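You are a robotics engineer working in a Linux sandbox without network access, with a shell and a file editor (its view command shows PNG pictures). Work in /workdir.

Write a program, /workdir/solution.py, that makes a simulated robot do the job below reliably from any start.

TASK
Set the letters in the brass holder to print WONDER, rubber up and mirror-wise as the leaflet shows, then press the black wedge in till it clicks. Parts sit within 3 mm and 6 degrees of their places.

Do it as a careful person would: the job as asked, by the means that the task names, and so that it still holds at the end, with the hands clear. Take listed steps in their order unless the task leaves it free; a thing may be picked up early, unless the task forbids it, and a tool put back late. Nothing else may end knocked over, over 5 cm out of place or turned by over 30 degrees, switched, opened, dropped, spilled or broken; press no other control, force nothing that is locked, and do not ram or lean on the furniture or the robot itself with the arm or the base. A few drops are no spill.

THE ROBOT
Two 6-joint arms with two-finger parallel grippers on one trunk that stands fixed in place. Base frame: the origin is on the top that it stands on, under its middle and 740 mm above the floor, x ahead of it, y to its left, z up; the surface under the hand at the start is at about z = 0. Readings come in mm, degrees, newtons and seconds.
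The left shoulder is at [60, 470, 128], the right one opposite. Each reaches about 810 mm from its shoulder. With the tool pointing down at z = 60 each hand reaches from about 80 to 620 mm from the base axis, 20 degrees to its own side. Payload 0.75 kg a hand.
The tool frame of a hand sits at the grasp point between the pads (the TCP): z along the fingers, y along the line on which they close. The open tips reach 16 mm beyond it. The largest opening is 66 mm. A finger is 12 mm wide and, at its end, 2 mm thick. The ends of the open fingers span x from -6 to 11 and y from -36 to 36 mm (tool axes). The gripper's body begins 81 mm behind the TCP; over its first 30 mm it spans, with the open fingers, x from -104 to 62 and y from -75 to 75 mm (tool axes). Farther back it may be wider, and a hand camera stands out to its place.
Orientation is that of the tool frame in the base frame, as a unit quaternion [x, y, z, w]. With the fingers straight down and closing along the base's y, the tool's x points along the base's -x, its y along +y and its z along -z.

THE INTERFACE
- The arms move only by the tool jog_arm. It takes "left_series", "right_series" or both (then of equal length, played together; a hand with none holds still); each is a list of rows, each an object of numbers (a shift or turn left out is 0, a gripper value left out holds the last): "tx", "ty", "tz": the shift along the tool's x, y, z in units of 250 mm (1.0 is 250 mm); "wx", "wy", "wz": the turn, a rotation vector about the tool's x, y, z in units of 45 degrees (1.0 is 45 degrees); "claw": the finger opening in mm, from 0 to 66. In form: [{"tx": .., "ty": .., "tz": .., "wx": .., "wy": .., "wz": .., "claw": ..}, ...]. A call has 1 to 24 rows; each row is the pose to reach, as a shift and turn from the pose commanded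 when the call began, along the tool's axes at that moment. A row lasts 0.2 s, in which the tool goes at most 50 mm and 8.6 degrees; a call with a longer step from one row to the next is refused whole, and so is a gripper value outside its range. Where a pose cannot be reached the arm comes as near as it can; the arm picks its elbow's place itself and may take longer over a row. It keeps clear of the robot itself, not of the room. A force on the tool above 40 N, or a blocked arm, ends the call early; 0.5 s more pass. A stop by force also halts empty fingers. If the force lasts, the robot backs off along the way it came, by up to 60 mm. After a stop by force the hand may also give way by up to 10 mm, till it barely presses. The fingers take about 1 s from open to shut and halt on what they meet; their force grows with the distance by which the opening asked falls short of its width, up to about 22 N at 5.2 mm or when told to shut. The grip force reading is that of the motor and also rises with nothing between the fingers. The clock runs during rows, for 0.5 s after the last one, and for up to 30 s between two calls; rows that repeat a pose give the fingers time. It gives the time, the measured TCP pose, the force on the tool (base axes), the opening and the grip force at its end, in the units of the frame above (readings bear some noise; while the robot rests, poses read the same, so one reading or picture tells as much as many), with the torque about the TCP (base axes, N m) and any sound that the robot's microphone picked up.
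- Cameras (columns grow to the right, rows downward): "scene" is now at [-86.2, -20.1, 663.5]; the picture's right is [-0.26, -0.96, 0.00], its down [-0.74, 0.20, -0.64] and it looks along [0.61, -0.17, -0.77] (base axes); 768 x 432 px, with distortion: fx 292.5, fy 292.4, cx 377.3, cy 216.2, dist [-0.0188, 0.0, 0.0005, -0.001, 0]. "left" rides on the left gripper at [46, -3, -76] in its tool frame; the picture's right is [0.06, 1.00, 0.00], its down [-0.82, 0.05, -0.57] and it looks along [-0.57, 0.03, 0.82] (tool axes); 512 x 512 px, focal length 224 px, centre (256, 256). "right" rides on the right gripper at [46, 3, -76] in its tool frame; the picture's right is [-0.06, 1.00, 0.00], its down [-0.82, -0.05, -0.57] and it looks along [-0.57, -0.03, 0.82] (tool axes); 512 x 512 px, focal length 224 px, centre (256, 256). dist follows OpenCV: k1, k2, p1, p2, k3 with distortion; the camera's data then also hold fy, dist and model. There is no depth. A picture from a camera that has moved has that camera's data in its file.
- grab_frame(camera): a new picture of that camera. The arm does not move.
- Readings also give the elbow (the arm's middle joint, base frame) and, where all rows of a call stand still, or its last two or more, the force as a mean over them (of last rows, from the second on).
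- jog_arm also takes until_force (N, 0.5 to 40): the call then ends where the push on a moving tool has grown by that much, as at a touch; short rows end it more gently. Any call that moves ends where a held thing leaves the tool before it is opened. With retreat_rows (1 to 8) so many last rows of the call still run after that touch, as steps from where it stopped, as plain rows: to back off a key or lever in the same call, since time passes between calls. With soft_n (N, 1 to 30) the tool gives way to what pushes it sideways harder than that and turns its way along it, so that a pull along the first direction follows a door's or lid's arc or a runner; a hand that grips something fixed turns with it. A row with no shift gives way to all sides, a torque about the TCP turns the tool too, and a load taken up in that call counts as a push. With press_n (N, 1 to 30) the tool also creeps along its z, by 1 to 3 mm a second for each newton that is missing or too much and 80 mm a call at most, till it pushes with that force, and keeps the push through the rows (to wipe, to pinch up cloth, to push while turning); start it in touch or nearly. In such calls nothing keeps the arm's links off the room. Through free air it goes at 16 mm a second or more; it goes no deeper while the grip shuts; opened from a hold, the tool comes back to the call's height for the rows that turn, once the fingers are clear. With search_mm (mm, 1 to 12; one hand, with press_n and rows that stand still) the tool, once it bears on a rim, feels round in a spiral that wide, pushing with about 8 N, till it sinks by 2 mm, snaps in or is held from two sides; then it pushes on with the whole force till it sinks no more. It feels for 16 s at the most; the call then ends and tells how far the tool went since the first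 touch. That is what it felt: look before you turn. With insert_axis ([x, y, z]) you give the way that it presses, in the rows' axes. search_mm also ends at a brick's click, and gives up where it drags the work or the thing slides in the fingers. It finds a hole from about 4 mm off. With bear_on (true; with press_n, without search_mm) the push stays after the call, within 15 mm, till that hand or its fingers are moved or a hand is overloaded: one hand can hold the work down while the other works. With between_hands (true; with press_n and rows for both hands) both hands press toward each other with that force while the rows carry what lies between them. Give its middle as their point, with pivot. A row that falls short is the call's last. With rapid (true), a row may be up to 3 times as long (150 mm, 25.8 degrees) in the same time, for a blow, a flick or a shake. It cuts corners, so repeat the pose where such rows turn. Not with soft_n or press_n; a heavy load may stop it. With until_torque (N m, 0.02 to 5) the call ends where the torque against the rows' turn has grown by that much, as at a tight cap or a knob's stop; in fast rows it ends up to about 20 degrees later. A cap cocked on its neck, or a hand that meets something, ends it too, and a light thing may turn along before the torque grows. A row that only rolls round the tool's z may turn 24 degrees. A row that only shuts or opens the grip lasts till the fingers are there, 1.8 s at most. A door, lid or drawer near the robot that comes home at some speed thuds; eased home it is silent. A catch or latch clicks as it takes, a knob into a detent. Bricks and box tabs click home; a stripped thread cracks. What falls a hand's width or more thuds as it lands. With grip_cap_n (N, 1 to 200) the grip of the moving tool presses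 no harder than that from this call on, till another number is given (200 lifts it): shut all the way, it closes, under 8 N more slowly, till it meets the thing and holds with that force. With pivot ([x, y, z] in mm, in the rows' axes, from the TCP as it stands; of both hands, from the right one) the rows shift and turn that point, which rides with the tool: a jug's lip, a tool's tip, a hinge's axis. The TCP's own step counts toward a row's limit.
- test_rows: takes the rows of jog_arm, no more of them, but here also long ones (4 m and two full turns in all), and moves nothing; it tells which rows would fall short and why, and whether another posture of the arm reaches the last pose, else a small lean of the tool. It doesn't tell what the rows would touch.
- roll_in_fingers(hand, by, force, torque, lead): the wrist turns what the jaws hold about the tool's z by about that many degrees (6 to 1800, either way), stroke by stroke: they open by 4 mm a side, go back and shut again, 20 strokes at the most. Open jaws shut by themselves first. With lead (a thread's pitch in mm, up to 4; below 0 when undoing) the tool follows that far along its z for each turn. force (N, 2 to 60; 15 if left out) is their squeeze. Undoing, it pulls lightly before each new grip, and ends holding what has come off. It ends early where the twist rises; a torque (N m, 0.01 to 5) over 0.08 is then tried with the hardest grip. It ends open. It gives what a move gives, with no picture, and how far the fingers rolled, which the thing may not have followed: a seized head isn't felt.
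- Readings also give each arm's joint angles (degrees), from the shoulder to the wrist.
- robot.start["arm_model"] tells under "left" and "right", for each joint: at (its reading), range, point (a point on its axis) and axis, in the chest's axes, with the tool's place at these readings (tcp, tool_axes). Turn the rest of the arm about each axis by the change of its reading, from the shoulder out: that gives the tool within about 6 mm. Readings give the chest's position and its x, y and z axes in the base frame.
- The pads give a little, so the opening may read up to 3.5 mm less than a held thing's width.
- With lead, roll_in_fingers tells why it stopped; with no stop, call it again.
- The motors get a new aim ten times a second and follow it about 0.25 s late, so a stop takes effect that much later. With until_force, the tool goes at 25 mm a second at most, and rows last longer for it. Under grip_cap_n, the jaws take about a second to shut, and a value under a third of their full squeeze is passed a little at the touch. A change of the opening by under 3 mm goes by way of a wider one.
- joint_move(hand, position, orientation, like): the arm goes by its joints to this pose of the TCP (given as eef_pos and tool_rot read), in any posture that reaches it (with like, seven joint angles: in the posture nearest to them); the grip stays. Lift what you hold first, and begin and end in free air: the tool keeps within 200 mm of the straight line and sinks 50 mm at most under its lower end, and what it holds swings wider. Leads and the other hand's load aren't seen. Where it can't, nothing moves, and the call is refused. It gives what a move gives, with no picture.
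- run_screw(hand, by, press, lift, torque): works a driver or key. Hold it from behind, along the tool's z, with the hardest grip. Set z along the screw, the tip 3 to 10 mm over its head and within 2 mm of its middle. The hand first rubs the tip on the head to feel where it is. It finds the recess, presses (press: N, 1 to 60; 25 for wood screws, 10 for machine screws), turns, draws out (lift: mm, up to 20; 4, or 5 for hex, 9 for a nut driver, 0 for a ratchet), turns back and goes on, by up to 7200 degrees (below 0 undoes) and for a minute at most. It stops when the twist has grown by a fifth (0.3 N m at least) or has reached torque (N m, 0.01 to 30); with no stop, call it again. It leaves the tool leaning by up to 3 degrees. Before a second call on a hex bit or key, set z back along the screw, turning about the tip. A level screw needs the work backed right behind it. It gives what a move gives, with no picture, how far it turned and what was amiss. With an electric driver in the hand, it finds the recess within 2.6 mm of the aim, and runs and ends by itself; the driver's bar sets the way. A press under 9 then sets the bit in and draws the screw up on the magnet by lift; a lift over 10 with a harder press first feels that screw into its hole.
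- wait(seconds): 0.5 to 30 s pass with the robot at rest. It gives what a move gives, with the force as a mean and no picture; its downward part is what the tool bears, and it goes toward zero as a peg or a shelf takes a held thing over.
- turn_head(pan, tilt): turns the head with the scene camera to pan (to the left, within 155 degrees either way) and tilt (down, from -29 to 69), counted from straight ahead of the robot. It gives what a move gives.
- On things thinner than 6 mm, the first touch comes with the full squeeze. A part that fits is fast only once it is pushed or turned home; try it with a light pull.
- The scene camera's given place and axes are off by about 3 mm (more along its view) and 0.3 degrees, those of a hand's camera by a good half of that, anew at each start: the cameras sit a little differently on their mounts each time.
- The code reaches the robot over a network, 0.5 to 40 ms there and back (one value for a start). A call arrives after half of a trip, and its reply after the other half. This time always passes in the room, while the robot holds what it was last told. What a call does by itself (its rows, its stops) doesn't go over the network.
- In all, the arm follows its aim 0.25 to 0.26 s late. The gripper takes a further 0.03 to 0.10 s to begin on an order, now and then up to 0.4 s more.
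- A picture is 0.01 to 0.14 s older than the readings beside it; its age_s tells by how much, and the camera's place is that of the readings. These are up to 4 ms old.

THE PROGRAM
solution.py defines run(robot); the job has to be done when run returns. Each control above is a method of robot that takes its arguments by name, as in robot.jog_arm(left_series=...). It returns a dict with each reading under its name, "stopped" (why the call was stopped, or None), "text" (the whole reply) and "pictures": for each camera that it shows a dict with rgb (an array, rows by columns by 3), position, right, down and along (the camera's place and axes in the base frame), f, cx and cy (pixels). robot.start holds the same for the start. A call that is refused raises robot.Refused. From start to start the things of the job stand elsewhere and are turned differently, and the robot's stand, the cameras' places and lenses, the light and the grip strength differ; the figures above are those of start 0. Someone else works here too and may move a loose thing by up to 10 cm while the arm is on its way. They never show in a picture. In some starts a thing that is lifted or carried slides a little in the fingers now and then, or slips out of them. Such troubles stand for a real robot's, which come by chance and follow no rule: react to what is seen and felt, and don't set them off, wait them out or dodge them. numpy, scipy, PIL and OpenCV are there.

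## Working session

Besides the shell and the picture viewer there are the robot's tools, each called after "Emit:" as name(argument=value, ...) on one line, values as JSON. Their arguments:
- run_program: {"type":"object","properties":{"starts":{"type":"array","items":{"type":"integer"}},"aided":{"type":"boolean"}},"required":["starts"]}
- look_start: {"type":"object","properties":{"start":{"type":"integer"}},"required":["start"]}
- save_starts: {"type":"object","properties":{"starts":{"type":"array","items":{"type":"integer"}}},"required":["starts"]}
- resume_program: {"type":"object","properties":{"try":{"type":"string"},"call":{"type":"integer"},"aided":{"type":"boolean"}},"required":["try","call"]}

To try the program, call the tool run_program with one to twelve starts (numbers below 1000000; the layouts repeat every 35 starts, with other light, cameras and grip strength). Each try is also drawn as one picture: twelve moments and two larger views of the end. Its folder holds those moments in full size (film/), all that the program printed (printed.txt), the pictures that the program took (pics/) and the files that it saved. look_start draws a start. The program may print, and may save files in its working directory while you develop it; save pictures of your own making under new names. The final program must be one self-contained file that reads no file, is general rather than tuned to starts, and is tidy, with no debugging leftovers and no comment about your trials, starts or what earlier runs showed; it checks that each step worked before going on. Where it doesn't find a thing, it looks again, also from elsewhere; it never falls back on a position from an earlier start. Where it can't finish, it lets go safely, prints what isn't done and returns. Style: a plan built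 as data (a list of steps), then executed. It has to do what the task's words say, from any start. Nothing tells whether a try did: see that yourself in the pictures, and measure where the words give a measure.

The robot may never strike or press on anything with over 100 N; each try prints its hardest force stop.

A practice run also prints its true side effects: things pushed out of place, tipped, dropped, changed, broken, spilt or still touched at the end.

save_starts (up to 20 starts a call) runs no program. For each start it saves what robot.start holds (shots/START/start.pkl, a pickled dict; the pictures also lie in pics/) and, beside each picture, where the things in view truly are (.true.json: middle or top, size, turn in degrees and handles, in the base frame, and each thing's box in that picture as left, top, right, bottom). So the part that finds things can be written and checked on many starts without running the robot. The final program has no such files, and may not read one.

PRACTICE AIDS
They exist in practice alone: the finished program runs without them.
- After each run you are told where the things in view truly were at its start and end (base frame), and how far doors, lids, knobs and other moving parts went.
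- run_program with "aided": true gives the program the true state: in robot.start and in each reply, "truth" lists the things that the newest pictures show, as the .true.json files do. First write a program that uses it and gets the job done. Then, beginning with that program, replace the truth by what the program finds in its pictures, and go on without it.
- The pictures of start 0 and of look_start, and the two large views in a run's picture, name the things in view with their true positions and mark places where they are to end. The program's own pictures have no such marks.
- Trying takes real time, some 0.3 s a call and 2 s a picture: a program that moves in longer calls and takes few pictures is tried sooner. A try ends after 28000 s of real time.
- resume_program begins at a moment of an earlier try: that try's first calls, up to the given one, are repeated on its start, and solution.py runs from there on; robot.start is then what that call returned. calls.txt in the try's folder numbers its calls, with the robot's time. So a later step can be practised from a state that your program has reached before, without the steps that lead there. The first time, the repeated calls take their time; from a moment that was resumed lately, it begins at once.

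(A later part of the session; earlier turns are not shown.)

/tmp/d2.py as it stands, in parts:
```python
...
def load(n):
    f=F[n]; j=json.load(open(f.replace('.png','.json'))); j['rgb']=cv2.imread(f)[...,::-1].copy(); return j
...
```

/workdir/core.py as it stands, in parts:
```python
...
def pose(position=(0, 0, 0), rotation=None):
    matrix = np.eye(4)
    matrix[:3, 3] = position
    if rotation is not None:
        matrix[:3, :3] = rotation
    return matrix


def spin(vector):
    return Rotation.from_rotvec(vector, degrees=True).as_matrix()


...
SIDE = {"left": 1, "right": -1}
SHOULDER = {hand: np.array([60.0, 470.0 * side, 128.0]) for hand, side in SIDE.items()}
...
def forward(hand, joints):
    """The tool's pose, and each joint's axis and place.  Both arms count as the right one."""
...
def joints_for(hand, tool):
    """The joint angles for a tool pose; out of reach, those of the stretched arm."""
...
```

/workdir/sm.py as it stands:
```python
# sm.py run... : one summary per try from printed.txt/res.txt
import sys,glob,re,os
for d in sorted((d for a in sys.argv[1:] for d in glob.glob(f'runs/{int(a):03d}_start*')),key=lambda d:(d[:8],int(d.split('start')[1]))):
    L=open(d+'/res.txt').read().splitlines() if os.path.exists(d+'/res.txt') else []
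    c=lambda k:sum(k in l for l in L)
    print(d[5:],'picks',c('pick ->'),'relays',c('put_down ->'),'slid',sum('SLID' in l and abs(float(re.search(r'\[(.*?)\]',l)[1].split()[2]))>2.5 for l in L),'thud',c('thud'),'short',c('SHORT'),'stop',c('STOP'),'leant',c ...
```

Emit:
run_program(starts=[7,10,11,13,15,16], aided=true)

```text
start 7: the program ran to its end; ended at 270 s after 301 calls; force stops 0; side effects: none; picture: runs/019_start7/film.png
truly, at the start (base frame, mm): brass letter holder middle [278.0, 67.0, 12.0], turned -1.0 degrees; letter r stamp middle [280.0, -288.0, 16.0], turned 171.0 degrees; letter e stamp middle [24.0, -203.0, 16.0], turned 109.0 degrees; letter d stamp middle [307.0, -140.0, 16.0], turned -80.0 degrees; letter n stamp middle [262.0, -10.0, 16.0], turned -118.0 degrees; letter o stamp middle [257.0, -139.0, 16.0], turned 133.0 degrees; letter w stamp middle [181.0, -74.0, 16.0], turned 51.0 degrees; locking wedge middle [348.0, -133.0, 14.0], turned -179.0 degrees; leaflet middle [505.0, -176.0, 133.0], turned -98.0 degrees; brass finial middle [313.0, 220.0, 15.0], turned -90.0 degrees; brass finial middle [313.0, 270.0, 15.0], turned -90.0 degrees; shrine column middle [323.0, 335.0, 69.0], turned -90.0 degrees; letter a stamp middle [168.0, -20.0, 16.0], turned -90.0 degrees; letter s stamp middle [238.0, -410.0, 16.0], turned -90.0 degrees; moss paint tub middle [578.0, 105.0, 23.0], turned -90.0 degrees; shrine column middle [323.0, 395.0, 69.0], turned -90.0 degrees
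truly, at the end (base frame, mm): brass letter holder middle [278.0, 67.0, 12.0], turned -1.0 degrees; letter r stamp middle [220.0, 67.0, 27.0], turned -1.0 degrees; letter e stamp middle [236.0, 67.0, 27.0], turned -1.0 degrees; letter d stamp middle [254.0, -221.0, 9.0], turned 101.0 degrees; letter n stamp middle [262.0, -10.0, 16.0], turned -118.0 degrees; letter o stamp middle [257.0, -139.0, 16.0], turned 133.0 degrees; letter w stamp middle [181.0, -74.0, 16.0], turned 51.0 degrees; locking wedge middle [348.0, -133.0, 14.0], turned -179.0 degrees; shrine column middle [323.0, 395.0, 69.0], turned -90.0 degrees; leaflet middle [527.0, 545.0, 133.0], turned -90.0 degrees; shrine column middle [323.0, 335.0, 69.0], turned -90.0 degrees; column stand middle [323.0, 365.0, 10.0], turned -90.0 degrees; letter s stamp middle [238.0, -410.0, 16.0], turned -90.0 degrees; plum paint tub middle [578.0, -495.0, 23.0], turned -105.0 degrees; shrine plinth middle [218.0, 545.0, 10.0], turned -90.0 degrees; brass finial middle [313.0, 270.0, 15.0], turned -90.0 degrees
Trying to set the D: the D is not where it was.
Trying to set the D: the D is not where it was.
Trying to set the D: the D is not where it was.
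Trying to set the D: the D is not where it was.
Trying to set the D: the D is not where it was.
Trying to set the D: the D is not where it was.
Trying to set the D: the D is no longer there.
Not done: set the D; set the N; set the O; set the W; press the wedge in till it clicks; take the hands away.
calls 301 clock 270.2 cpu 16

start 10: the program ran to its end; ended at 324 s after 228 calls; force stops 0; side effects: none; picture: runs/019_start10/film.png
truly, at the start (base frame, mm): brass letter holder middle [197.0, -296.0, 12.0], turned -56.0 degrees; letter r stamp middle [320.0, -320.0, 16.0], turned -26.0 degrees; letter e stamp middle [327.0, -137.0, 16.0], turned -35.0 degrees; letter d stamp middle [282.0, -9.0, 16.0], turned -163.0 degrees; letter n stamp middle [288.0, -231.0, 16.0], turned 49.0 degrees; letter o stamp middle [190.0, -174.0, 16.0], turned -100.0 degrees; letter w stamp middle [338.0, 80.0, 16.0], turned 175.0 degrees; locking wedge middle [259.0, -119.0, 14.0], turned 59.0 degrees; shrine column middle [373.0, 395.0, 69.0], turned -90.0 degrees; shrine column middle [373.0, 335.0, 69.0], turned -90.0 degrees; letter s stamp middle [288.0, -410.0, 16.0], turned -90.0 degrees; leaflet middle [577.0, 545.0, 133.0], turned -90.0 degrees; column stand middle [373.0, 365.0, 10.0], turned -90.0 degrees; shrine plinth middle [268.0, 545.0, 10.0], turned -90.0 degrees; brass finial middle [363.0, 270.0, 15.0], turned -90.0 degrees; shrine roof middle [248.0, 320.0, 22.0], turned -90.0 degrees
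truly, at the end (base frame, mm): brass letter holder middle [196.0, -296.0, 12.0], turned -55.0 degrees; letter r stamp middle [163.0, -248.0, 27.0], turned -55.0 degrees; letter e stamp middle [172.0, -261.0, 27.0], turned -56.0 degrees; letter d stamp middle [181.0, -274.0, 27.0], turned -56.0 degrees; letter n stamp middle [192.0, -290.0, 27.0], turned 124.0 degrees; letter o stamp middle [203.0, -307.0, 27.0], turned 124.0 degrees; letter w stamp middle [218.0, -327.0, 27.0], turned -55.0 degrees; locking wedge middle [230.0, -345.0, 25.0], turned -56.0 degrees; shrine column middle [373.0, 395.0, 69.0], turned -90.0 degrees; letter s stamp middle [288.0, -410.0, 16.0], turned -90.0 degrees; shrine column middle [373.0, 335.0, 69.0], turned -90.0 degrees; leaflet middle [577.0, 545.0, 133.0], turned -90.0 degrees; column stand middle [373.0, 365.0, 10.0], turned -90.0 degrees; shrine plinth middle [268.0, 545.0, 10.0], turned -90.0 degrees; plum paint tub middle [628.0, -495.0, 23.0], turned -105.0 degrees; brass finial middle [363.0, 270.0, 15.0], turned -90.0 degrees
WONDER is set and the wedge has clicked.
calls 228 clock 324.1 cpu 8

start 11: the program ran to its end; ended at 409 s after 273 calls; force stops 0; side effects: none; picture: runs/019_start11/film.png
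truly, at the start (base frame, mm): brass letter holder middle [294.0, -161.0, 12.0], turned 76.0 degrees; letter r stamp middle [431.0, -183.0, 16.0], turned -101.0 degrees; letter e stamp middle [307.0, -276.0, 16.0], turned 33.0 degrees; letter d stamp middle [158.0, -191.0, 16.0], turned -91.0 degrees; letter n stamp middle [402.0, -326.0, 16.0], turned -77.0 degrees; letter o stamp middle [387.0, -109.0, 16.0], turned 36.0 degrees; letter w stamp middle [461.0, 56.0, 16.0], turned 167.0 degrees; locking wedge middle [384.0, 73.0, 14.0], turned 36.0 degrees; letter a stamp middle [268.0, -20.0, 16.0], turned -90.0 degrees; letter s stamp middle [338.0, -410.0, 16.0], turned -90.0 degrees; brass finial middle [413.0, 220.0, 15.0], turned -90.0 degrees; brass finial middle [413.0, 270.0, 15.0], turned -90.0 degrees; leaflet middle [605.0, -177.0, 133.0], turned -90.0 degrees; shrine roof middle [298.0, 320.0, 22.0], turned -90.0 degrees; plum paint tub middle [678.0, -495.0, 23.0], turned -105.0 degrees; shrine column middle [423.0, 335.0, 69.0], turned -90.0 degrees
truly, at the end (base frame, mm): brass letter holder middle [294.0, -163.0, 12.0], turned 76.0 degrees; letter r stamp middle [279.0, -220.0, 27.0], turned 76.0 degrees; letter e stamp middle [283.0, -204.0, 27.0], turned 76.0 degrees; letter d stamp middle [287.0, -188.0, 27.0], turned 76.0 degrees; letter n stamp middle [292.0, -170.0, 27.0], turned -104.0 degrees; letter o stamp middle [297.0, -150.0, 27.0], turned 76.0 degrees; letter w stamp middle [303.0, -127.0, 27.0], turned 76.0 degrees; locking wedge middle [308.0, -105.0, 25.0], turned 76.0 degrees; shrine column middle [423.0, 395.0, 69.0], turned -90.0 degrees; shrine column middle [423.0, 335.0, 69.0], turned -90.0 degrees; letter s stamp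 middle [338.0, -410.0, 16.0], turned -90.0 degrees; shrine plinth middle [318.0, 545.0, 10.0], turned -90.0 degrees; column stand middle [423.0, 365.0, 10.0], turned -90.0 degrees; leaflet middle [627.0, 545.0, 133.0], turned -90.0 degrees; shrine roof middle [298.0, 320.0, 22.0], turned -90.0 degrees; brass finial middle [413.0, 270.0, 15.0], turned -90.0 degrees
WONDER is set and the wedge has clicked.
calls 273 clock 409.3 cpu 8

start 13: the program ran to its end; ended at 355 s after 235 calls; force stops 0; side effects: none; picture: runs/019_start13/film.png
truly, at the start (base frame, mm): brass letter holder middle [336.0, 12.0, 12.0], turned 79.0 degrees; letter r stamp middle [412.0, -32.0, 16.0], turned 178.0 degrees; letter e stamp middle [470.0, -127.0, 16.0], turned 92.0 degrees; letter d stamp middle [439.0, -233.0, 16.0], turned -145.0 degrees; letter n stamp middle [306.0, -136.0, 16.0], turned -100.0 degrees; letter o stamp middle [418.0, -296.0, 16.0], turned 26.0 degrees; letter w stamp middle [212.0, -206.0, 16.0], turned -47.0 degrees; locking wedge middle [216.0, 1.0, 14.0], turned -100.0 degrees; letter a stamp middle [268.0, -20.0, 16.0], turned -90.0 degrees; brass finial middle [413.0, 220.0, 15.0], turned -90.0 degrees; brass finial middle [413.0, 270.0, 15.0], turned -90.0 degrees; shrine column middle [423.0, 335.0, 69.0], turned -90.0 degrees; letter s stamp middle [338.0, -410.0, 16.0], turned -90.0 degrees; shrine roof middle [298.0, 320.0, 22.0], turned -90.0 degrees; leaflet middle [617.0, -236.0, 133.0], turned -91.0 degrees; shrine column middle [423.0, 395.0, 69.0], turned -90.0 degrees
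truly, at the end (base frame, mm): brass letter holder middle [332.0, 2.0, 12.0], turned 78.0 degrees; letter r stamp middle [320.0, -55.0, 27.0], turned 78.0 degrees; letter e stamp middle [323.0, -40.0, 27.0], turned 78.0 degrees; letter d stamp middle [326.0, -24.0, 27.0], turned 78.0 degrees; letter n stamp middle [330.0, -5.0, 27.0], turned -102.0 degrees; letter o stamp middle [334.0, 15.0, 27.0], turned 78.0 degrees; letter w stamp middle [339.0, 39.0, 27.0], turned 78.0 degrees; locking wedge middle [344.0, 60.0, 26.0], turned -101.0 degrees; shrine column middle [423.0, 395.0, 69.0], turned -90.0 degrees; shrine column middle [423.0, 335.0, 69.0], turned -90.0 degrees; letter s stamp middle [338.0, -410.0, 16.0], turned -90.0 degrees; shrine plinth middle [318.0, 545.0, 10.0], turned -90.0 degrees; column stand middle [423.0, 365.0, 10.0], turned -90.0 degrees; leaflet middle [626.0, 545.0, 133.0], turned -90.0 degrees; shrine roof middle [298.0, 320.0, 22.0], turned -90.0 degrees; brass finial middle [413.0, 270.0, 15.0], turned -90.0 degrees
WONDER is set and the wedge has clicked.
calls 235 clock 354.5 cpu 7

start 15: the program ran to its end; ended at 662 s after 455 calls; force stops 0; side effects: none; picture: runs/019_start15/film.png
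truly, at the start (base frame, mm): brass letter holder middle [263.0, 127.0, 12.0], turned -28.0 degrees; letter r stamp middle [268.0, -350.0, 16.0], turned -171.0 degrees; letter e stamp middle [166.0, -48.0, 16.0], turned 112.0 degrees; letter d stamp middle [304.0, -81.0, 16.0], turned 21.0 degrees; letter n stamp middle [160.0, -176.0, 16.0], turned -64.0 degrees; letter o stamp middle [322.0, -194.0, 16.0], turned 18.0 degrees; letter w stamp middle [219.0, -111.0, 16.0], turned 94.0 degrees; locking wedge middle [317.0, -284.0, 14.0], turned -125.0 degrees; leaflet middle [564.0, -187.0, 133.0], turned -89.0 degrees; brass finial middle [363.0, 220.0, 15.0], turned -90.0 degrees; letter a stamp middle [218.0, -20.0, 16.0], turned -90.0 degrees; letter s stamp middle [288.0, -410.0, 16.0], turned -90.0 degrees; brass finial middle [363.0, 270.0, 15.0], turned -90.0 degrees; shrine column middle [373.0, 335.0, 69.0], turned -90.0 degrees; shrine roof middle [248.0, 320.0, 22.0], turned -90.0 degrees; shrine column middle [373.0, 395.0, 69.0], turned -90.0 degrees
truly, at the end (base frame, mm): brass letter holder middle [263.0, 127.0, 12.0], turned -28.0 degrees; letter r stamp middle [211.0, 154.0, 27.0], turned -28.0 degrees; letter e stamp middle [225.0, 147.0, 27.0], turned -28.0 degrees; letter d stamp middle [240.0, 139.0, 27.0], turned -28.0 degrees; letter n stamp middle [257.0, 130.0, 27.0], turned 152.0 degrees; letter o stamp middle [317.0, -61.0, 16.0], turned -28.0 degrees; letter w stamp middle [219.0, -111.0, 16.0], turned 94.0 degrees; locking wedge middle [317.0, -284.0, 14.0], turned -125.0 degrees; shrine column middle [373.0, 395.0, 69.0], turned -90.0 degrees; shrine column middle [373.0, 335.0, 69.0], turned -90.0 degrees; leaflet middle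 [576.0, 545.0, 133.0], turned -90.0 degrees; letter s stamp middle [288.0, -410.0, 16.0], turned -90.0 degrees; column stand middle [373.0, 365.0, 10.0], turned -90.0 degrees; shrine plinth middle [268.0, 545.0, 10.0], turned -90.0 degrees; brass finial middle [363.0, 270.0, 15.0], turned -90.0 degrees; shrine roof middle [248.0, 320.0, 22.0], turned -90.0 degrees
Trying to set the R: the R does not go down into the channel.
Trying to set the E: the holder is not where it was.
Trying to set the D: the D does not go down into the channel.
Trying to set the O: the O has left the fingers.
Trying to set the O: stopped in row 2 (right hand): the held thing left the tool; the commanded pose is now the measured one.
Trying to set the O: the O does not go down into the channel.
Trying to set the O: the O does not go down into the channel.
Trying to set the O: the O does not go down into the channel.
Trying to set the O: the O does not go down into the channel.
Trying to set the O: the O does not go down into the channel.
Not done: set the O; set the W; press the wedge in till it clicks; take the hands away.
calls 455 clock 662.3 cpu 14

start 16: the program ran to its end; ended at 364 s after 455 calls; force stops 0; side effects: none; picture: runs/019_start16/film.png
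truly, at the start (base frame, mm): brass letter holder middle [242.0, -265.0, 12.0], turned 0.0 degrees; letter r stamp middle [248.0, -124.0, 16.0], turned -14.0 degrees; letter e stamp middle [401.0, -6.0, 16.0], turned 67.0 degrees; letter d stamp middle [195.0, -371.0, 16.0], turned 116.0 degrees; letter n stamp middle [81.0, -348.0, 16.0], turned -13.0 degrees; letter o stamp middle [407.0, -252.0, 16.0], turned 118.0 degrees; letter w stamp middle [284.0, -63.0, 16.0], turned 4.0 degrees; locking wedge middle [419.0, -56.0, 14.0], turned -174.0 degrees; shrine column middle [373.0, 395.0, 69.0], turned -90.0 degrees; shrine column middle [373.0, 335.0, 69.0], turned -90.0 degrees; leaflet middle [577.0, 545.0, 133.0], turned -90.0 degrees; letter s stamp middle [288.0, -410.0, 16.0], turned -90.0 degrees; column stand middle [373.0, 365.0, 10.0], turned -90.0 degrees; shrine plinth middle [268.0, 545.0, 10.0], turned -90.0 degrees; brass finial middle [363.0, 270.0, 15.0], turned -90.0 degrees; shrine roof middle [248.0, 320.0, 22.0], turned -90.0 degrees
truly, at the end (base frame, mm): brass letter holder middle [242.0, -265.0, 12.0], turned 0.0 degrees; letter r stamp middle [183.0, -265.0, 27.0], turned 0.0 degrees; letter e stamp middle [199.0, -265.0, 27.0], turned 0.0 degrees; letter d stamp middle [216.0, -265.0, 27.0], turned 0.0 degrees; letter n stamp middle [234.0, -265.0, 27.0], turned -180.0 degrees; letter o stamp middle [255.0, -265.0, 27.0], turned 0.0 degrees; letter w stamp middle [279.0, -265.0, 27.0], turned 0.0 degrees; locking wedge middle [301.0, -265.0, 25.0], turned 180.0 degrees; shrine column middle [373.0, 395.0, 69.0], turned -90.0 degrees; letter s stamp middle [288.0, -410.0, 16.0], turned -90.0 degrees; shrine column middle [373.0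, 335.0, 69.0], turned -90.0 degrees; leaflet middle [577.0, 545.0, 133.0], turned -90.0 degrees; column stand middle [373.0, 365.0, 10.0], turned -90.0 degrees; shrine plinth middle [268.0, 545.0, 10.0], turned -90.0 degrees; plum paint tub middle [628.0, -495.0, 23.0], turned -105.0 degrees; brass finial middle [363.0, 270.0, 15.0], turned -90.0 degrees
Trying to set the D: the D has left the fingers.
Trying to set the D: stopped in row 2 (right hand): the held thing left the tool; the commanded pose is now the measured one.
WONDER is set and the wedge has clicked.
calls 455 clock 364.1 cpu 9
```

```bash
cd /workdir && python3 sm.py 19; for s in 10 11 13 16; do echo == $s; awk '/insert wedge/{f=1} f' runs/019_start$s/res.txt | cut -c1-130 | tail -9; done; echo; awk '/pick D/{f=1} f' runs/019_start7/res.txt | cut -c1-200 | head -40
```

```text
019_start7 picks 7 relays 4 slid 0 thud 0 short 0 stop 0 leant 0 maxF 8 left 0 calls 300
019_start10 picks 8 relays 1 slid 1 thud 0 short 0 stop 0 leant 0 maxF 14 left 0 calls 227
019_start11 picks 9 relays 2 slid 0 thud 0 short 0 stop 0 leant 0 maxF 9 left 1 calls 272
019_start13 picks 7 relays 0 slid 1 thud 0 short 0 stop 0 leant 0 maxF 10 left 1 calls 233
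019_start15 picks 9 relays 5 slid 4 thud 0 short 0 stop 1 leant 0 maxF 18 left 6 calls 453
019_start16 picks 8 relays 1 slid 1 thud 0 short 0 stop 1 leant 0 maxF 12 left 0 calls 454
== 10
216   306   sight_holder -> piece [ 0.1  4.6 30.4] [ 4.4 -0.2  0.2] TRUE wedge dxyz [ 0.4  2.5 29. ] yaw 0 tilt 4
218   308     push piece [ 1.1  3.9 21.6] [ 5.  -0.1 -0.3] F [ 1.6 -2.5  9.8] w 20.8
219   310     push piece [-0.1 -0.3 20.5] [ 4.9 -0.  -0. ] F [ 0.6  3.4 -0.9] w 20.8
220   311     push piece [-0.1 -0.5 18.8] [ 0.4  0.  -0. ] F [-0.9 -0.4 -0.3] w 20.8
221   312     push piece [ 0.2  0.2 13.4] [ 0.2  0.1 -0.1] F [0.4 1.4 1.4] w 20.8
222   313   HEARD snap [-1.4, -1.9, 6.3] [0.3, -0.7, 0.3]
222   313     push piece [ 0.7 -0.  11.3] [ 0.  -0.  -0.1] F [ 0.8 -2.2  6.3] w 20.8
227   321  sight_holder -> [ 200.1 -299.9   -2.9] [ -0.   -0.  -57.2] 
227   321  check_row -> slack 0.0 TRUE wedge dxyz [ 0.9 -0.3 11. ] yaw -1 tilt 0
== 11
262   389     push piece [ 1.6  3.7 22.9] [ 4.8 -0.5 -0. ] F [-2.2  1.1  3.4] w 20.8
263   390     push piece [ 2.   0.7 20.6] [ 3.4 -1.5 -0.1] F [ 3.3 -1.6  2.8] w 20.8
264   392     push piece [ 1.3  0.6 20. ] [ 5.1  0.  -0. ] F [-0.7  1.9  0.6] w 20.8
265   393     push piece [ 1.5 -0.4 18.9] [ 0.1 -0.4 -0.3] F [ 4.4 -0.5  1.1] w 20.8
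266   395     push piece [ 1.2  0.3 13.5] [-0.2 -0.2  0.1] F [ 3.3 -0.2  2.7] w 20.8
267   396   HEARD snap [3.9, 5.1, 2.5] [0.4, 0.3, -0.7]
267   396     push piece [ 2.3 -1.  11.7] [-0.7 -1.4 -0.4] F [ 5.9 -2.4  2.5] w 20.8
272   404  sight_holder -> [ 286.7 -162.7   -0.5] [-0.  -0.  75.2] 
272   404  check_row -> slack 0.0 TRUE wedge dxyz [ 1.   0.4 11. ] yaw 0 tilt 0
== 13
224   336     push piece [-0.9 -1.4 19.8] [-0.7  0.3  0. ] F [2.6 2.1 0.7] w 21.0
225   337     push piece [-1.5 -0.9 17.4] [-0.2  0.4  0. ] F [-0.3 -0.3  1. ] w 21.0
226   338     push piece [-1.  -0.7 14.5] [-0.4  0.7 -0.2] F [-1.6 -0.1  5.5] w 21.0
227   339     push piece [-0.4 -0.7 15.3] [-0.5  0.4  0.1] F [ 2.8  4.6 -0.6] w 21.0
228   340   HEARD snap [-0.1, -0.1, 0.8] [3.0, -2.8, 1.1]
228   340     push piece [-0.9  0.  11.8] [-0.4  0.9 -0.1] F [-2.4 -3.3  1.1] w 21.0
229   342   HEARD pop [0.2, -0.8, -0.1] [1.4, -2.5, -0.4]
233   348  sight_holder -> [332.2  10.3   1.1] [-0.  -0.  83.3] 
233   348  check_row -> slack 0.0 TRUE wedge dxyz [ 0.5  0.3 12. ] yaw 1 tilt 0
== 16
443   344   sight_holder -> piece [ 1.   3.2 29.9] [ 5.3 -0.5 -0. ] TRUE wedge dxyz [ 1.3  4.  28. ] yaw 0 tilt 5
445   347     push piece [ 0.7  4.1 22.2] [ 5.4 -0.4 -0. ] F [-2.  -2.3 12.5] w 20.9
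446   348     push piece [-0.1  2.2 22.3] [5.1 0.  0.4] F [2.4 3.2 2.8] w 20.9
447   349     push piece [-0.3 -2.8 22.2] [4.4 0.4 0.3] F [ 0.9  2.7 -0.6] w 20.9
448   350     push piece [-1.7 -2.3 17.8] [0.2 0.2 0.2] F [-1.6  0.1 -0.5] w 20.9
449   352   HEARD snap [-1.6, 1.4, 10.0] [0.2, 0.2, 0.4]
449   352     push piece [-0.3 -1.4 11.3] [ 0.1 -0.1 -0.5] F [-1.6  1.4 10. ] w 20.9
454   360  sight_holder -> [ 241.2 -261.5   -1.7] [ 0.   0.  -0.6] 
454   360  check_row -> slack 0.0 TRUE wedge dxyz [ 0.3  0.  11. ] yaw 0 tilt 0

 82   130  pick D
 84   134   study -> A(170,-30,-87) W(186,-80,53) wedge(351,-137,-176) S(245,-422,92) O(260,-144,133) D(310,-145,-78) N(264,-14,63) strangers [(307, 212), (266, 35)] off [0.1 0.4 0.4 2.7 0.6 1.6]
 84   134   sight_piece -> [ 310.4 -145.2   -4.2] [ -0.    0.  -78.9] true [ 307. -140.    0.] [  0.   0. -80.]
 87   137   sight_piece -> [ 310.8 -142.8   -6. ] [ -0.    0.  -78.6] true [ 307. -140.    0.] [  0.   0. -80.]
 91   142     settle left 2.9 of 1.3 after 4
 94   146  pick -> D right w 16.8 direct 0 hold [-0.1  4.1 34. ] pitch -2
 94   146  put_down D
127   153     push piece [   7.  -303.1    7. ] [  0.5  -0.2 -78.5] F [-0.3 -0.6  0.4] w 16.8
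130   158  put_down -> A(170,-30,-87) W(186,-80,53) wedge(351,-137,-176) S(245,-422,92) O(260,-144,133) N(264,-14,63) D(260,-240,-78) strangers [(307, 212), (266, 35)]
130   158  pick D
132   159   study -> A(170,-30,-87) W(186,-80,53) wedge(351,-137,-176) S(245,-422,92) N(264,-14,63) D(261,-242,-79) O(261,-144,134) strangers [(307, 212), (266, 35)] off [0.1 0.3 0.3 2.6 0.5 1.8]
132   159   sight_piece -> [ 261.5 -242.7   -3.9] [  0.   -0.  -79.6] true [ 257. -237.    0.] [  0.   0. -80.]
134   162   sight_piece -> [ 261.4 -241.    -5.2] [  0.   -0.  -78.8] true [ 257. -237.    0.] [  0.   0. -80.]
139   167  pick -> D right w 16.8 direct 0 hold [-0.2  2.6 32.5] pitch -1
139   167  put_down D
171   173     push piece [   6.5 -303.5    6.9] [  0.1  -0.1 -78.3] F [0.9 0.7 0.6] w 16.8
174   177  put_down -> A(170,-30,-87) W(186,-80,53) wedge(351,-137,-176) S(245,-422,92) N(264,-14,63) O(261,-144,134) D(260,-240,-78) strangers [(307, 212), (266, 35)]
174   177  pick D
176   179   study -> A(170,-30,-87) W(186,-80,53) wedge(351,-137,-176) S(245,-422,92) N(264,-14,63) O(262,-142,134) D(260,-243,-78) strangers [(307, 212), (266, 35)] off [0.1 0.2 0.2 2.5 0.4 1.8]
176   179   sight_piece -> [ 260.5 -243.2   -4.2] [  0.   -0.  -78.6] true [ 255. -238.    0.] [  0.   0. -79.]
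178   181   sight_piece -> [ 259.9 -241.6   -5.6] [  0.   0. -78.] true [ 255. -238.    0.] [  0.   0. -79.]
183   187     SLID [ 0.2 -1.5  1.1] [-0.5 -0.1 -0.3] {}
183   187  pick -> D right w 16.8 direct 0 hold [-0.1  3.6 32.7] pitch -2
183   187  put_down D
215   193     push piece [   7.4 -302.4    7.4] [  0.4  -0.1 -77.8] F [0.3 1.1 0.2] w 16.8
218   197  put_down -> A(170,-30,-87) W(186,-80,53) wedge(351,-137,-176) S(245,-422,92) N(264,-14,63) O(262,-142,134) D(260,-240,-78) strangers [(307, 212), (266, 35)]
218   197  pick D
220   201   study -> A(170,-30,-87) W(186,-80,53) wedge(351,-137,-176) S(245,-422,92) N(264,-14,63) D(261,-239,-77) O(260,-144,132) strangers [(307, 212), (266, 35)] off [0.1 0.1 0.1 2.5 0.3 1.8]
220   201   sight_piece -> [ 261.1 -239.    -6.1] [  0.    0.  -77.5] true [ 257. -235.    0.] [  0.   0. -78.]
223   204   sight_piece -> [ 259.8 -236.9   -6.5] [ -0.    0.  -78.2] true [ 257. -235.    0.] [  0.   0. -78.]
228   210     SLID [1.1 0.1 1.7] [-0.4 -1.9 -0.2] {}
228   210  pick -> D right w 20.7 direct 0 hold [-2.2 -0.3 31.2] pitch -2
228   210  put_down D
257   217     push piece [   6.5 -301.3    8.4] [  0.2   0.3 -78. ] F [-1.2 -0.9  0.7] w 20.7
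260   221  put_down -> A(170,-30,-87) W(186,-80,53) wedge(351,-137,-176) S(245,-422,92) N(264,-14,63) O(260,-144,132) D(260,-240,-78) strangers [(307, 212), (266, 35)]
260   221  pick D
265   226   study -> A(170,-30,-87) W(186,-80,53) wedge(351,-137,-176) S(245,-422,92) N(264,-14,63) D(260,-240,-78) O(262,-143,134) strangers [(307, 212), (266, 35)] off [0.1 0.  0.  2.5 0.3 1.8]
265   226     fit sight_piece 0.42 n10 a6 [-1.  -0.5 -0.3] [ 0.  -0.  -1.1]
265   226   !! pick the D is not where it was
265   226  recover 
```

```bash
cd /workdir && grep -B7 -A8 "has left the fingers" runs/019_start16/res.txt | cut -c1-170; grep -v "study\|sight_piece" runs/019_start15/res.txt | cut -c1-150 | sed -n '8,62p'
```

```text
 72    95     push piece [-0.3 -0.  14.1] [-0.1 -0.3 -0.3] F [ 3.5  2.2 -1.1] w 20.9
 77   102  sight_holder -> [ 240.8 -258.5   -0.7] [ 0.   0.  -0.8] 
 77   102  check_row -> slack 1.0 TRUE E dxyz [ 1.  0. 11.] yaw 0 tilt 0
 77   102  pick D
136   108   study -> A(217,-11,-90) W(284,-56,2) S(289,-406,88) O(406,-247,117) wedge(417,-52,5) D(194,-367,114) strangers [(82, -354), (358, 205), (212, -40), (223, 227)
136   108   sight_piece -> [ 194.6 -367.1   -2.5] [ -0.   -0.  114.9] true [ 195. -371.    0.] [  0.   0. 116.]
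141   110   sight_piece -> [ 194.8 -368.5   -3.3] [ -0.   -0.  114.5] true [ 195. -371.    0.] [  0.   0. 116.]
145   116   !! pick the D has left the fingers
145   116  recover 
146   117  STOP stopped in row 2 (right hand): the held thing left the tool; the commanded pose is now the measured one
146   117  recover 
150   122  survey -> A(217,-11,-90) W(284,-56,2) S(289,-406,88) O(406,-247,117) wedge(417,-52,5) strangers [(202, -375), (202, -287), (82, -354), (185, -298), (358, 205),
150   122  pick D
152   124   study -> A(217,-11,-90) W(284,-56,2) S(289,-406,88) O(406,-247,117) wedge(417,-52,5) D(199,-366,113) strangers [(202, -287), (82, -354), (358, 205), (213, -40
252   131   study -> A(217,-11,-90) W(284,-56,2) O(406,-247,117) wedge(417,-52,5) D(197,-365,114) S(286,-407,88) strangers [(202, -287), (82, -354), (358, 205), (213, -40
252   131   sight_piece -> [ 197.5 -366.3   -3.1] [ -0.    0.  114.7] true [ 200. -371.    0.] [  0.   0. 116.]
 37    56  put_down -> E(163,-39,112) D(302,-72,22) W(217,-104,95) A(213,-11,-88) N(157,-167,117) O(320,-185,19) wedge(318,-277,-123) S(292,-408,91) R
 37    56  pick R
 49    79     settle left 2.0 of 1.3 after 4
 52    82  pick -> R left w 20.9 direct 1 hold [ 2.1 -0.1 35. ] pitch 0
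 52    82  insert R cost 0.5 slack 0 entry 7
 54    87   sight_holder -> piece [31.2  9.4 53.4] [-0.2 -1.1 -3.5] TRUE R dxyz [30.6 10.  53. ] yaw -3 tilt 2
 58    92   sight_holder -> piece [ 6.6  0.1 30.3] [ 4.4 -0.5  0.1] TRUE R dxyz [ 7.2 -1.3 30. ] yaw 0 tilt 4
 62    96     settle left 3.0 of 1.0 after 4
 63    98     push piece [ 7.6  1.5 24.2] [ 4.4 -0.5  0.1] F [0.2 0.3 0.6] w 20.9
 64    98     push piece [ 8.   2.7 22.1] [ 4.9 -0.4  0.1] F [-1.1  0.4  3.4] w 20.9
 65    99     push piece [ 8.4  2.3 21.9] [ 3.9 -1.3  0. ] F [-1.3  1.   8.2] w 20.9
 66   101     push piece [ 6.9 -3.  24.7] [ 4.4 -0.5  0.3] F [-2.5  2.   0.1] w 20.9
 67   102     push piece [ 8.1 -5.  25.1] [-0.2 -0.3  0.3] F [ 2.2 -2.4 -0.1] w 20.9
 68   104     push piece [ 6.8 -5.8 21.9] [-0.6 -0.1 -0. ] F [-2.1  2.   3.8] w 20.9
 69   105     push piece [ 7.5 -6.3 21.9] [-0.2 -0.5 -0.3] F [-5.2  3.1  9.8] w 20.9
 70   105   !! insert the R does not go down into the channel
 70   105  recover 
 71   107  insert R cost 0.5 slack 0 entry 7
 73   108   sight_holder -> piece [30.8  4.  62.7] [-0.4 -0.6  0.3] TRUE R dxyz [29.8  5.1 63. ] yaw 1 tilt 1
 77   112   sight_holder -> piece [ 8.5 -5.4 32.2] [-5.6 -1.2  0. ] TRUE R dxyz [ 8.6 -3.9 31. ] yaw 0 tilt 6
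 81   117     push piece [ 8.3 -3.2 24.2] [-5.1 -0.8 -0.1] F [-2.3  2.1 -0.2] w 20.9
 82   118     push piece [ 7.7 -4.1 22. ] [-5.1 -0.4 -0.2] F [-1.3  0.2  0.2] w 20.9
 83   119     push piece [ 7.7 -4.2 21.8] [-5.2 -0.3 -0.4] F [-1.3  1.7  7.6] w 20.9
 84   121     push piece [ 6.8  0.8 21.6] [-4.4  0.3  0. ] F [ 0.9 -2.4 -2.1] w 20.9
 85   122     push piece [ 9.4  2.8 23.1] [-0.3 -0.7  0.3] F [-2.4  2.7  3.9] w 20.9
 86   124     push piece [ 9.3  2.1 22.8] [-0.5 -0.7 -0.2] F [ 2.2 -2.2  1.7] w 20.9
 87   125     push piece [ 6.4  0.1 19.2] [-0.5 -0.3 -0.2] F [-2.2  0.3  0.2] w 20.9
 88   126     push piece [ 7.2 -0.2 15. ] [-0.2 -0.3  0. ] F [-0.8  0.6  0. ] w 20.9
 89   126     push piece [ 7.3 -0.1 12.9] [-0.  -0.1  0. ] F [-1.4  1.   0.6] w 20.9
 90   129     push piece [ 1.2 -0.  18.2] [-0.4 -0.6  0.1] F [ 3.9 -1.8 -1.5] w 20.9
 91   131     push piece [ 1.3 -0.4 15.6] [-0.4 -0.4 -0.1] F [-1.8  2.7  0.9] w 20.9
 96   138  sight_holder -> [269.7 128.8  -2.2] [  0.    0.  -22.5] 
 96   138  check_row -> slack 0.5 TRUE R dxyz [ 1.4 -1.  11. ] yaw 1 tilt 0
 96   138  pick E
104   150  pick -> E left w 20.9 direct 1 hold [-3.2  0.1 33. ] pitch -0
104   150  insert E cost 0.5 slack 0 entry 8
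106   155   sight_holder -> piece [-39.7 -10.3  60.8] [-0.3 -0.7  0.3] TRUE E dxyz [-37.7 -10.1  62. ] yaw 1 tilt 1
110   160     fit sight_holder 0.09 n9 a8 [-0.1  1.8  0.2] [-0.   0.1 -0.3]
110   160   !! insert the holder is not where it was
110   160  recover 
111   161  insert E cost 0.5 slack 0 entry 8
113   163   sight_holder -> piece [-43.4  -1.   62.9] [-0.2 -0.4 -0. ] TRUE E dxyz [-41.5  -0.8  64. ] yaw 0 tilt 1
118   168   sight_holder -> piece [ 9.   1.  30.8] [-5.5 -0.8 -0.2] TRUE E dxyz [11.2  2.3 31. ] yaw 0 tilt 6
122   173     push piece [ 8.6 -4.7 22.4] [-5.5 -0.3  0. ] F [-1.6  1.7 -0.6] w 20.9
123   174     push piece [ 9.7 -5.5 21.1] [-6.1 -1.2 -0.1] F [ 2.8 -2.   3.6] w 20.9
124   176     push piece [ 8.9 -4.9 21. ] [-5.8 -0.6 -0.1] F [-3.8  2.8  6.2] w 20.9
125   177     push piece [ 9.4  1.  21.1] [-5.  -0.1 -0.2] F [ 1.8 -2.  -0.9] w 20.9
126   178     push piece [ 8.4  1.3 21. ] [-0.4 -0.4  0.1] F [-1.9  1.5  0.1] w 20.9
127   179     push piece [ 9.4  0.1 18.1] [-0.4 -0.5 -0.1] F [-0.   0.1  1. ] w 20.9
128   181     push piece [ 8.9  0.1 14.1] [-0.1 -0.2 -0.1] F [-0.2  1.1  1.1] w 20.9
129   182     push piece [ 8.1 -0.3 10.7] [-0.8 -0.3  0. ] F [ 1.8 -1.5  1.3] w 20.9
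130   184     push piece [-0.   0.6 15.7] [-0.6 -0.6  0.5] F [ 2.1 -1.5  0.2] w 20.9
131   186     push piece [ 0.4  0.3 13.5] [-0.3 -0.3 -0.2] F [-1.9  3.5  0.7] w 20.9
136   193  sight_holder -> [267.9 131.2  -1.9] [  0.    0.  -22.8] 
136   193  check_row -> slack 3.0 TRUE E dxyz [ 2.8 -1.  11. ] yaw 1 tilt 0
```

```bash
cd /workdir && cat > q4.py <<'E'
import pickle,glob,sys; from core import *
np.set_printoptions(suppress=True,precision=2,linewidth=200)
def rd(o,h): return pose(o[h+'_eef_pos'],Rotation.from_quat(o[h+'_tool_rot']).as_matrix())
D=[]
for f in sorted(glob.glob('runs/01[89]_*/log.pkl')):
    st,log=pickle.load(open(f,'rb')); cmd={h:rd(st,h) for h in SIDE}; last=st; ok={h:True for h in SIDE}
    for n,name,k,o in log:
        if name=='jog_arm':
            for h in SIDE:
                if h+'_series' in k:
                    rows=[cmd[h]@pose(np.array([r['tx'],r['ty'],r['tz']])*250,spin(np.array([r['wx'],r['wy'],r['wz']])*45)) for r in k[h+'_series']]
                    cmd[h]=rows[-1]
                    if o['stopped'] or 'out of reach' in o['text']: ok[h]=False
                    if ok[h] and len(rows)>=3 and 'claw' not in k[h+'_series'][0]:
                        J=[joints_for(h,r) for r in rows]
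                        same=[i for i in range(len(J)-1) if np.allclose(J[i],J[i+1],atol=1e-6)]
                        if same and len(J)-same[-1]<=4:
                            lead,centre=J[same[-1]],J[-1]; a,b=joints_for(h,rd(last,h)),joints_for(h,rd(o,h))
                            p=forward(h,b).points-SHOULDER[h]; e,w=p[[2,4]]@spin((0,0,b[0]))[:,0]; load=(0.8*e+1.5*w)/1000
                            D.append((f.split('/')[1][1:],h,load,a,b,lead,centre,e,w))
        if name=='joint_move':
            cmd[k['hand']]=pose(k['position'],Rotation.from_quat(k['orientation']).as_matrix()); ok[k['hand']]=True
        if 'right_eef_pos' in o: last=o
pickle.dump(D,open('my/lag.pkl','wb'))
for key in sorted({d[:2] for d in D}):
    E=[d for d in D if d[:2]==key]; out=[]
    if len(E)<15: continue
    for j in (0,1,2,4):
      for sg in (1,-1):
        v=[(d[5][j]-d[4][j],d[2]) for d in E if sg*(d[4][j]-d[3][j])>0.3 and sg*(d[5][j]-d[6][j])>0.05]
        if j==1: out.append('%5.2f±%.2f'%(np.median([a/b for a,b in v]),np.std([a/b for a,b in v])) if v else '    -     ')
        else: out.append('%5.2f±%.2f'%(np.median([a for a,b in v]),np.std([a for a,b in v])) if v else '    -     ')
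      out.append('|')
    print('%-11s%-5s'%key,'L%.2f'%np.median([d[2] for d in E]),*out)
E
python3 q4.py; python3 - <<'E'
import pickle
for run,ns in (('019_start16',range(141,148)),):
    st,log=pickle.load(open(f'runs/{run}/log.pkl','rb'))
    for l in log:
        if l[0] in ns: o=l[3]; print(l[0],l[1],o.get('clock'),o.get('right_eef_pos'),o.get('right_grip_width'),o.get('right_grasp_force'),o.get('right_force'),o.get('heard'))
E
```

```text
18_start0  right L0.45  0.25±0.15 -0.05±0.14 |  0.76±0.40 -1.69±0.34 |  0.22±0.24 -0.61±0.16 |  0.24±0.14 -0.12±0.20 |
18_start1  right L0.67  0.18±0.16 -0.24±0.20 |  0.28±0.43 -1.92±0.27 |  0.35±0.18 -0.38±0.27 | -0.04±0.19 -0.32±0.19 |
18_start21 right L0.99  0.19±0.09 -0.13±0.09 |  0.19±0.69 -1.91±0.24 |  0.62±0.37  0.10±0.33 | -0.32±0.16 -0.51±0.25 |
18_start5  left  L0.81  0.19±0.08 -0.12±0.08 |  0.75±0.44 -1.23±0.32 |  0.75±0.38 -0.59±0.56 |  0.26±0.33 -0.36±0.33 |
18_start5  right L0.81  0.03±0.11 -0.17±0.10 |  0.91±0.52 -1.66±0.53 |  0.43±0.25 -0.41±0.26 | -0.03±0.29 -0.47±0.28 |
18_start6  right L0.68  0.11±0.15 -0.11±0.12 |  0.54±0.31 -1.58±0.29 |  0.27±0.22 -0.55±0.20 |  0.22±0.16 -0.44±0.23 |
18_start9  right L0.35  0.15±0.10 -0.03±0.16 |  0.83±0.69 -1.60±0.62 |  0.32±0.14 -0.63±0.17 |  0.32±0.19 -0.12±0.16 |
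19_start10 right L0.47  0.10±0.19 -0.20±0.18 |  0.29±0.40 -1.82±0.37 |  0.39±0.31 -0.34±0.45 |  0.18±0.17 -0.28±0.29 |
19_start11 right L0.66  0.13±0.08 -0.12±0.11 |  0.23±0.30 -2.02±0.26 |  0.37±0.21 -0.59±0.17 |  0.18±0.14 -0.26±0.16 |
19_start13 left  L0.91  0.11±0.17     -      |  0.84±0.04 -1.32±0.04 |  0.30±0.27 -0.54±0.17 |  0.32±0.21 -0.21±0.23 |
19_start13 right L0.97  0.08±0.08 -0.11±0.08 |  0.41±0.49 -1.63±0.31 |  0.41±0.41 -0.24±0.36 | -0.13±0.32 -0.33±0.26 |
19_start15 left  L0.68  0.21±0.15 -0.15±0.16 |  0.74±0.48 -1.18±0.43 |  0.43±0.41 -0.56±0.28 | -0.04±0.22 -0.37±0.33 |
19_start15 right L0.66  0.30±0.19 -0.11±0.08 |  0.93±0.82 -1.45±0.79 |  0.21±0.39 -0.87±0.19 |  0.21±0.16 -0.30±0.24 |
19_start16 right L0.52  0.06±0.14 -0.11±0.11 | -0.13±0.52 -2.35±0.43 |  0.16±0.37 -0.78±0.41 |  0.07±0.25 -0.13±0.19 |
19_start7  right L0.51  0.07±0.09 -0.04±0.13 |  0.85±0.49 -1.34±0.48 |  0.44±0.32 -0.46±0.28 |  0.15±0.21 -0.11±0.29 |
141 grab_frame None None None None None None
142 jog_arm 111.4 [200.1, -367.6, 29.2] 30.7 0.1 [0.8, 0.0, 0.6] None
143 jog_arm 112.5 [199.6, -366.9, 29.3] 30.7 0.0 [1.1, -0.2, -1.5] None
144 jog_arm 113.8 [199.4, -366.9, 29.5] 16.8 32.6 [1.4, 1.1, 0.4] None
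145 jog_arm 116.0 [202.7, -364.1, 89.2] 0.0 26.6 [-0.6, -0.2, -0.1] None
146 jog_arm 116.8 [204.2, -364.6, 92.1] 0.0 26.2 [0.0, -0.3, 1.4] None
147 jog_arm 119.8 [390.8, -468.9, 225.8] 0.0 25.8 [-2.4, -0.4, -1.5] None
```

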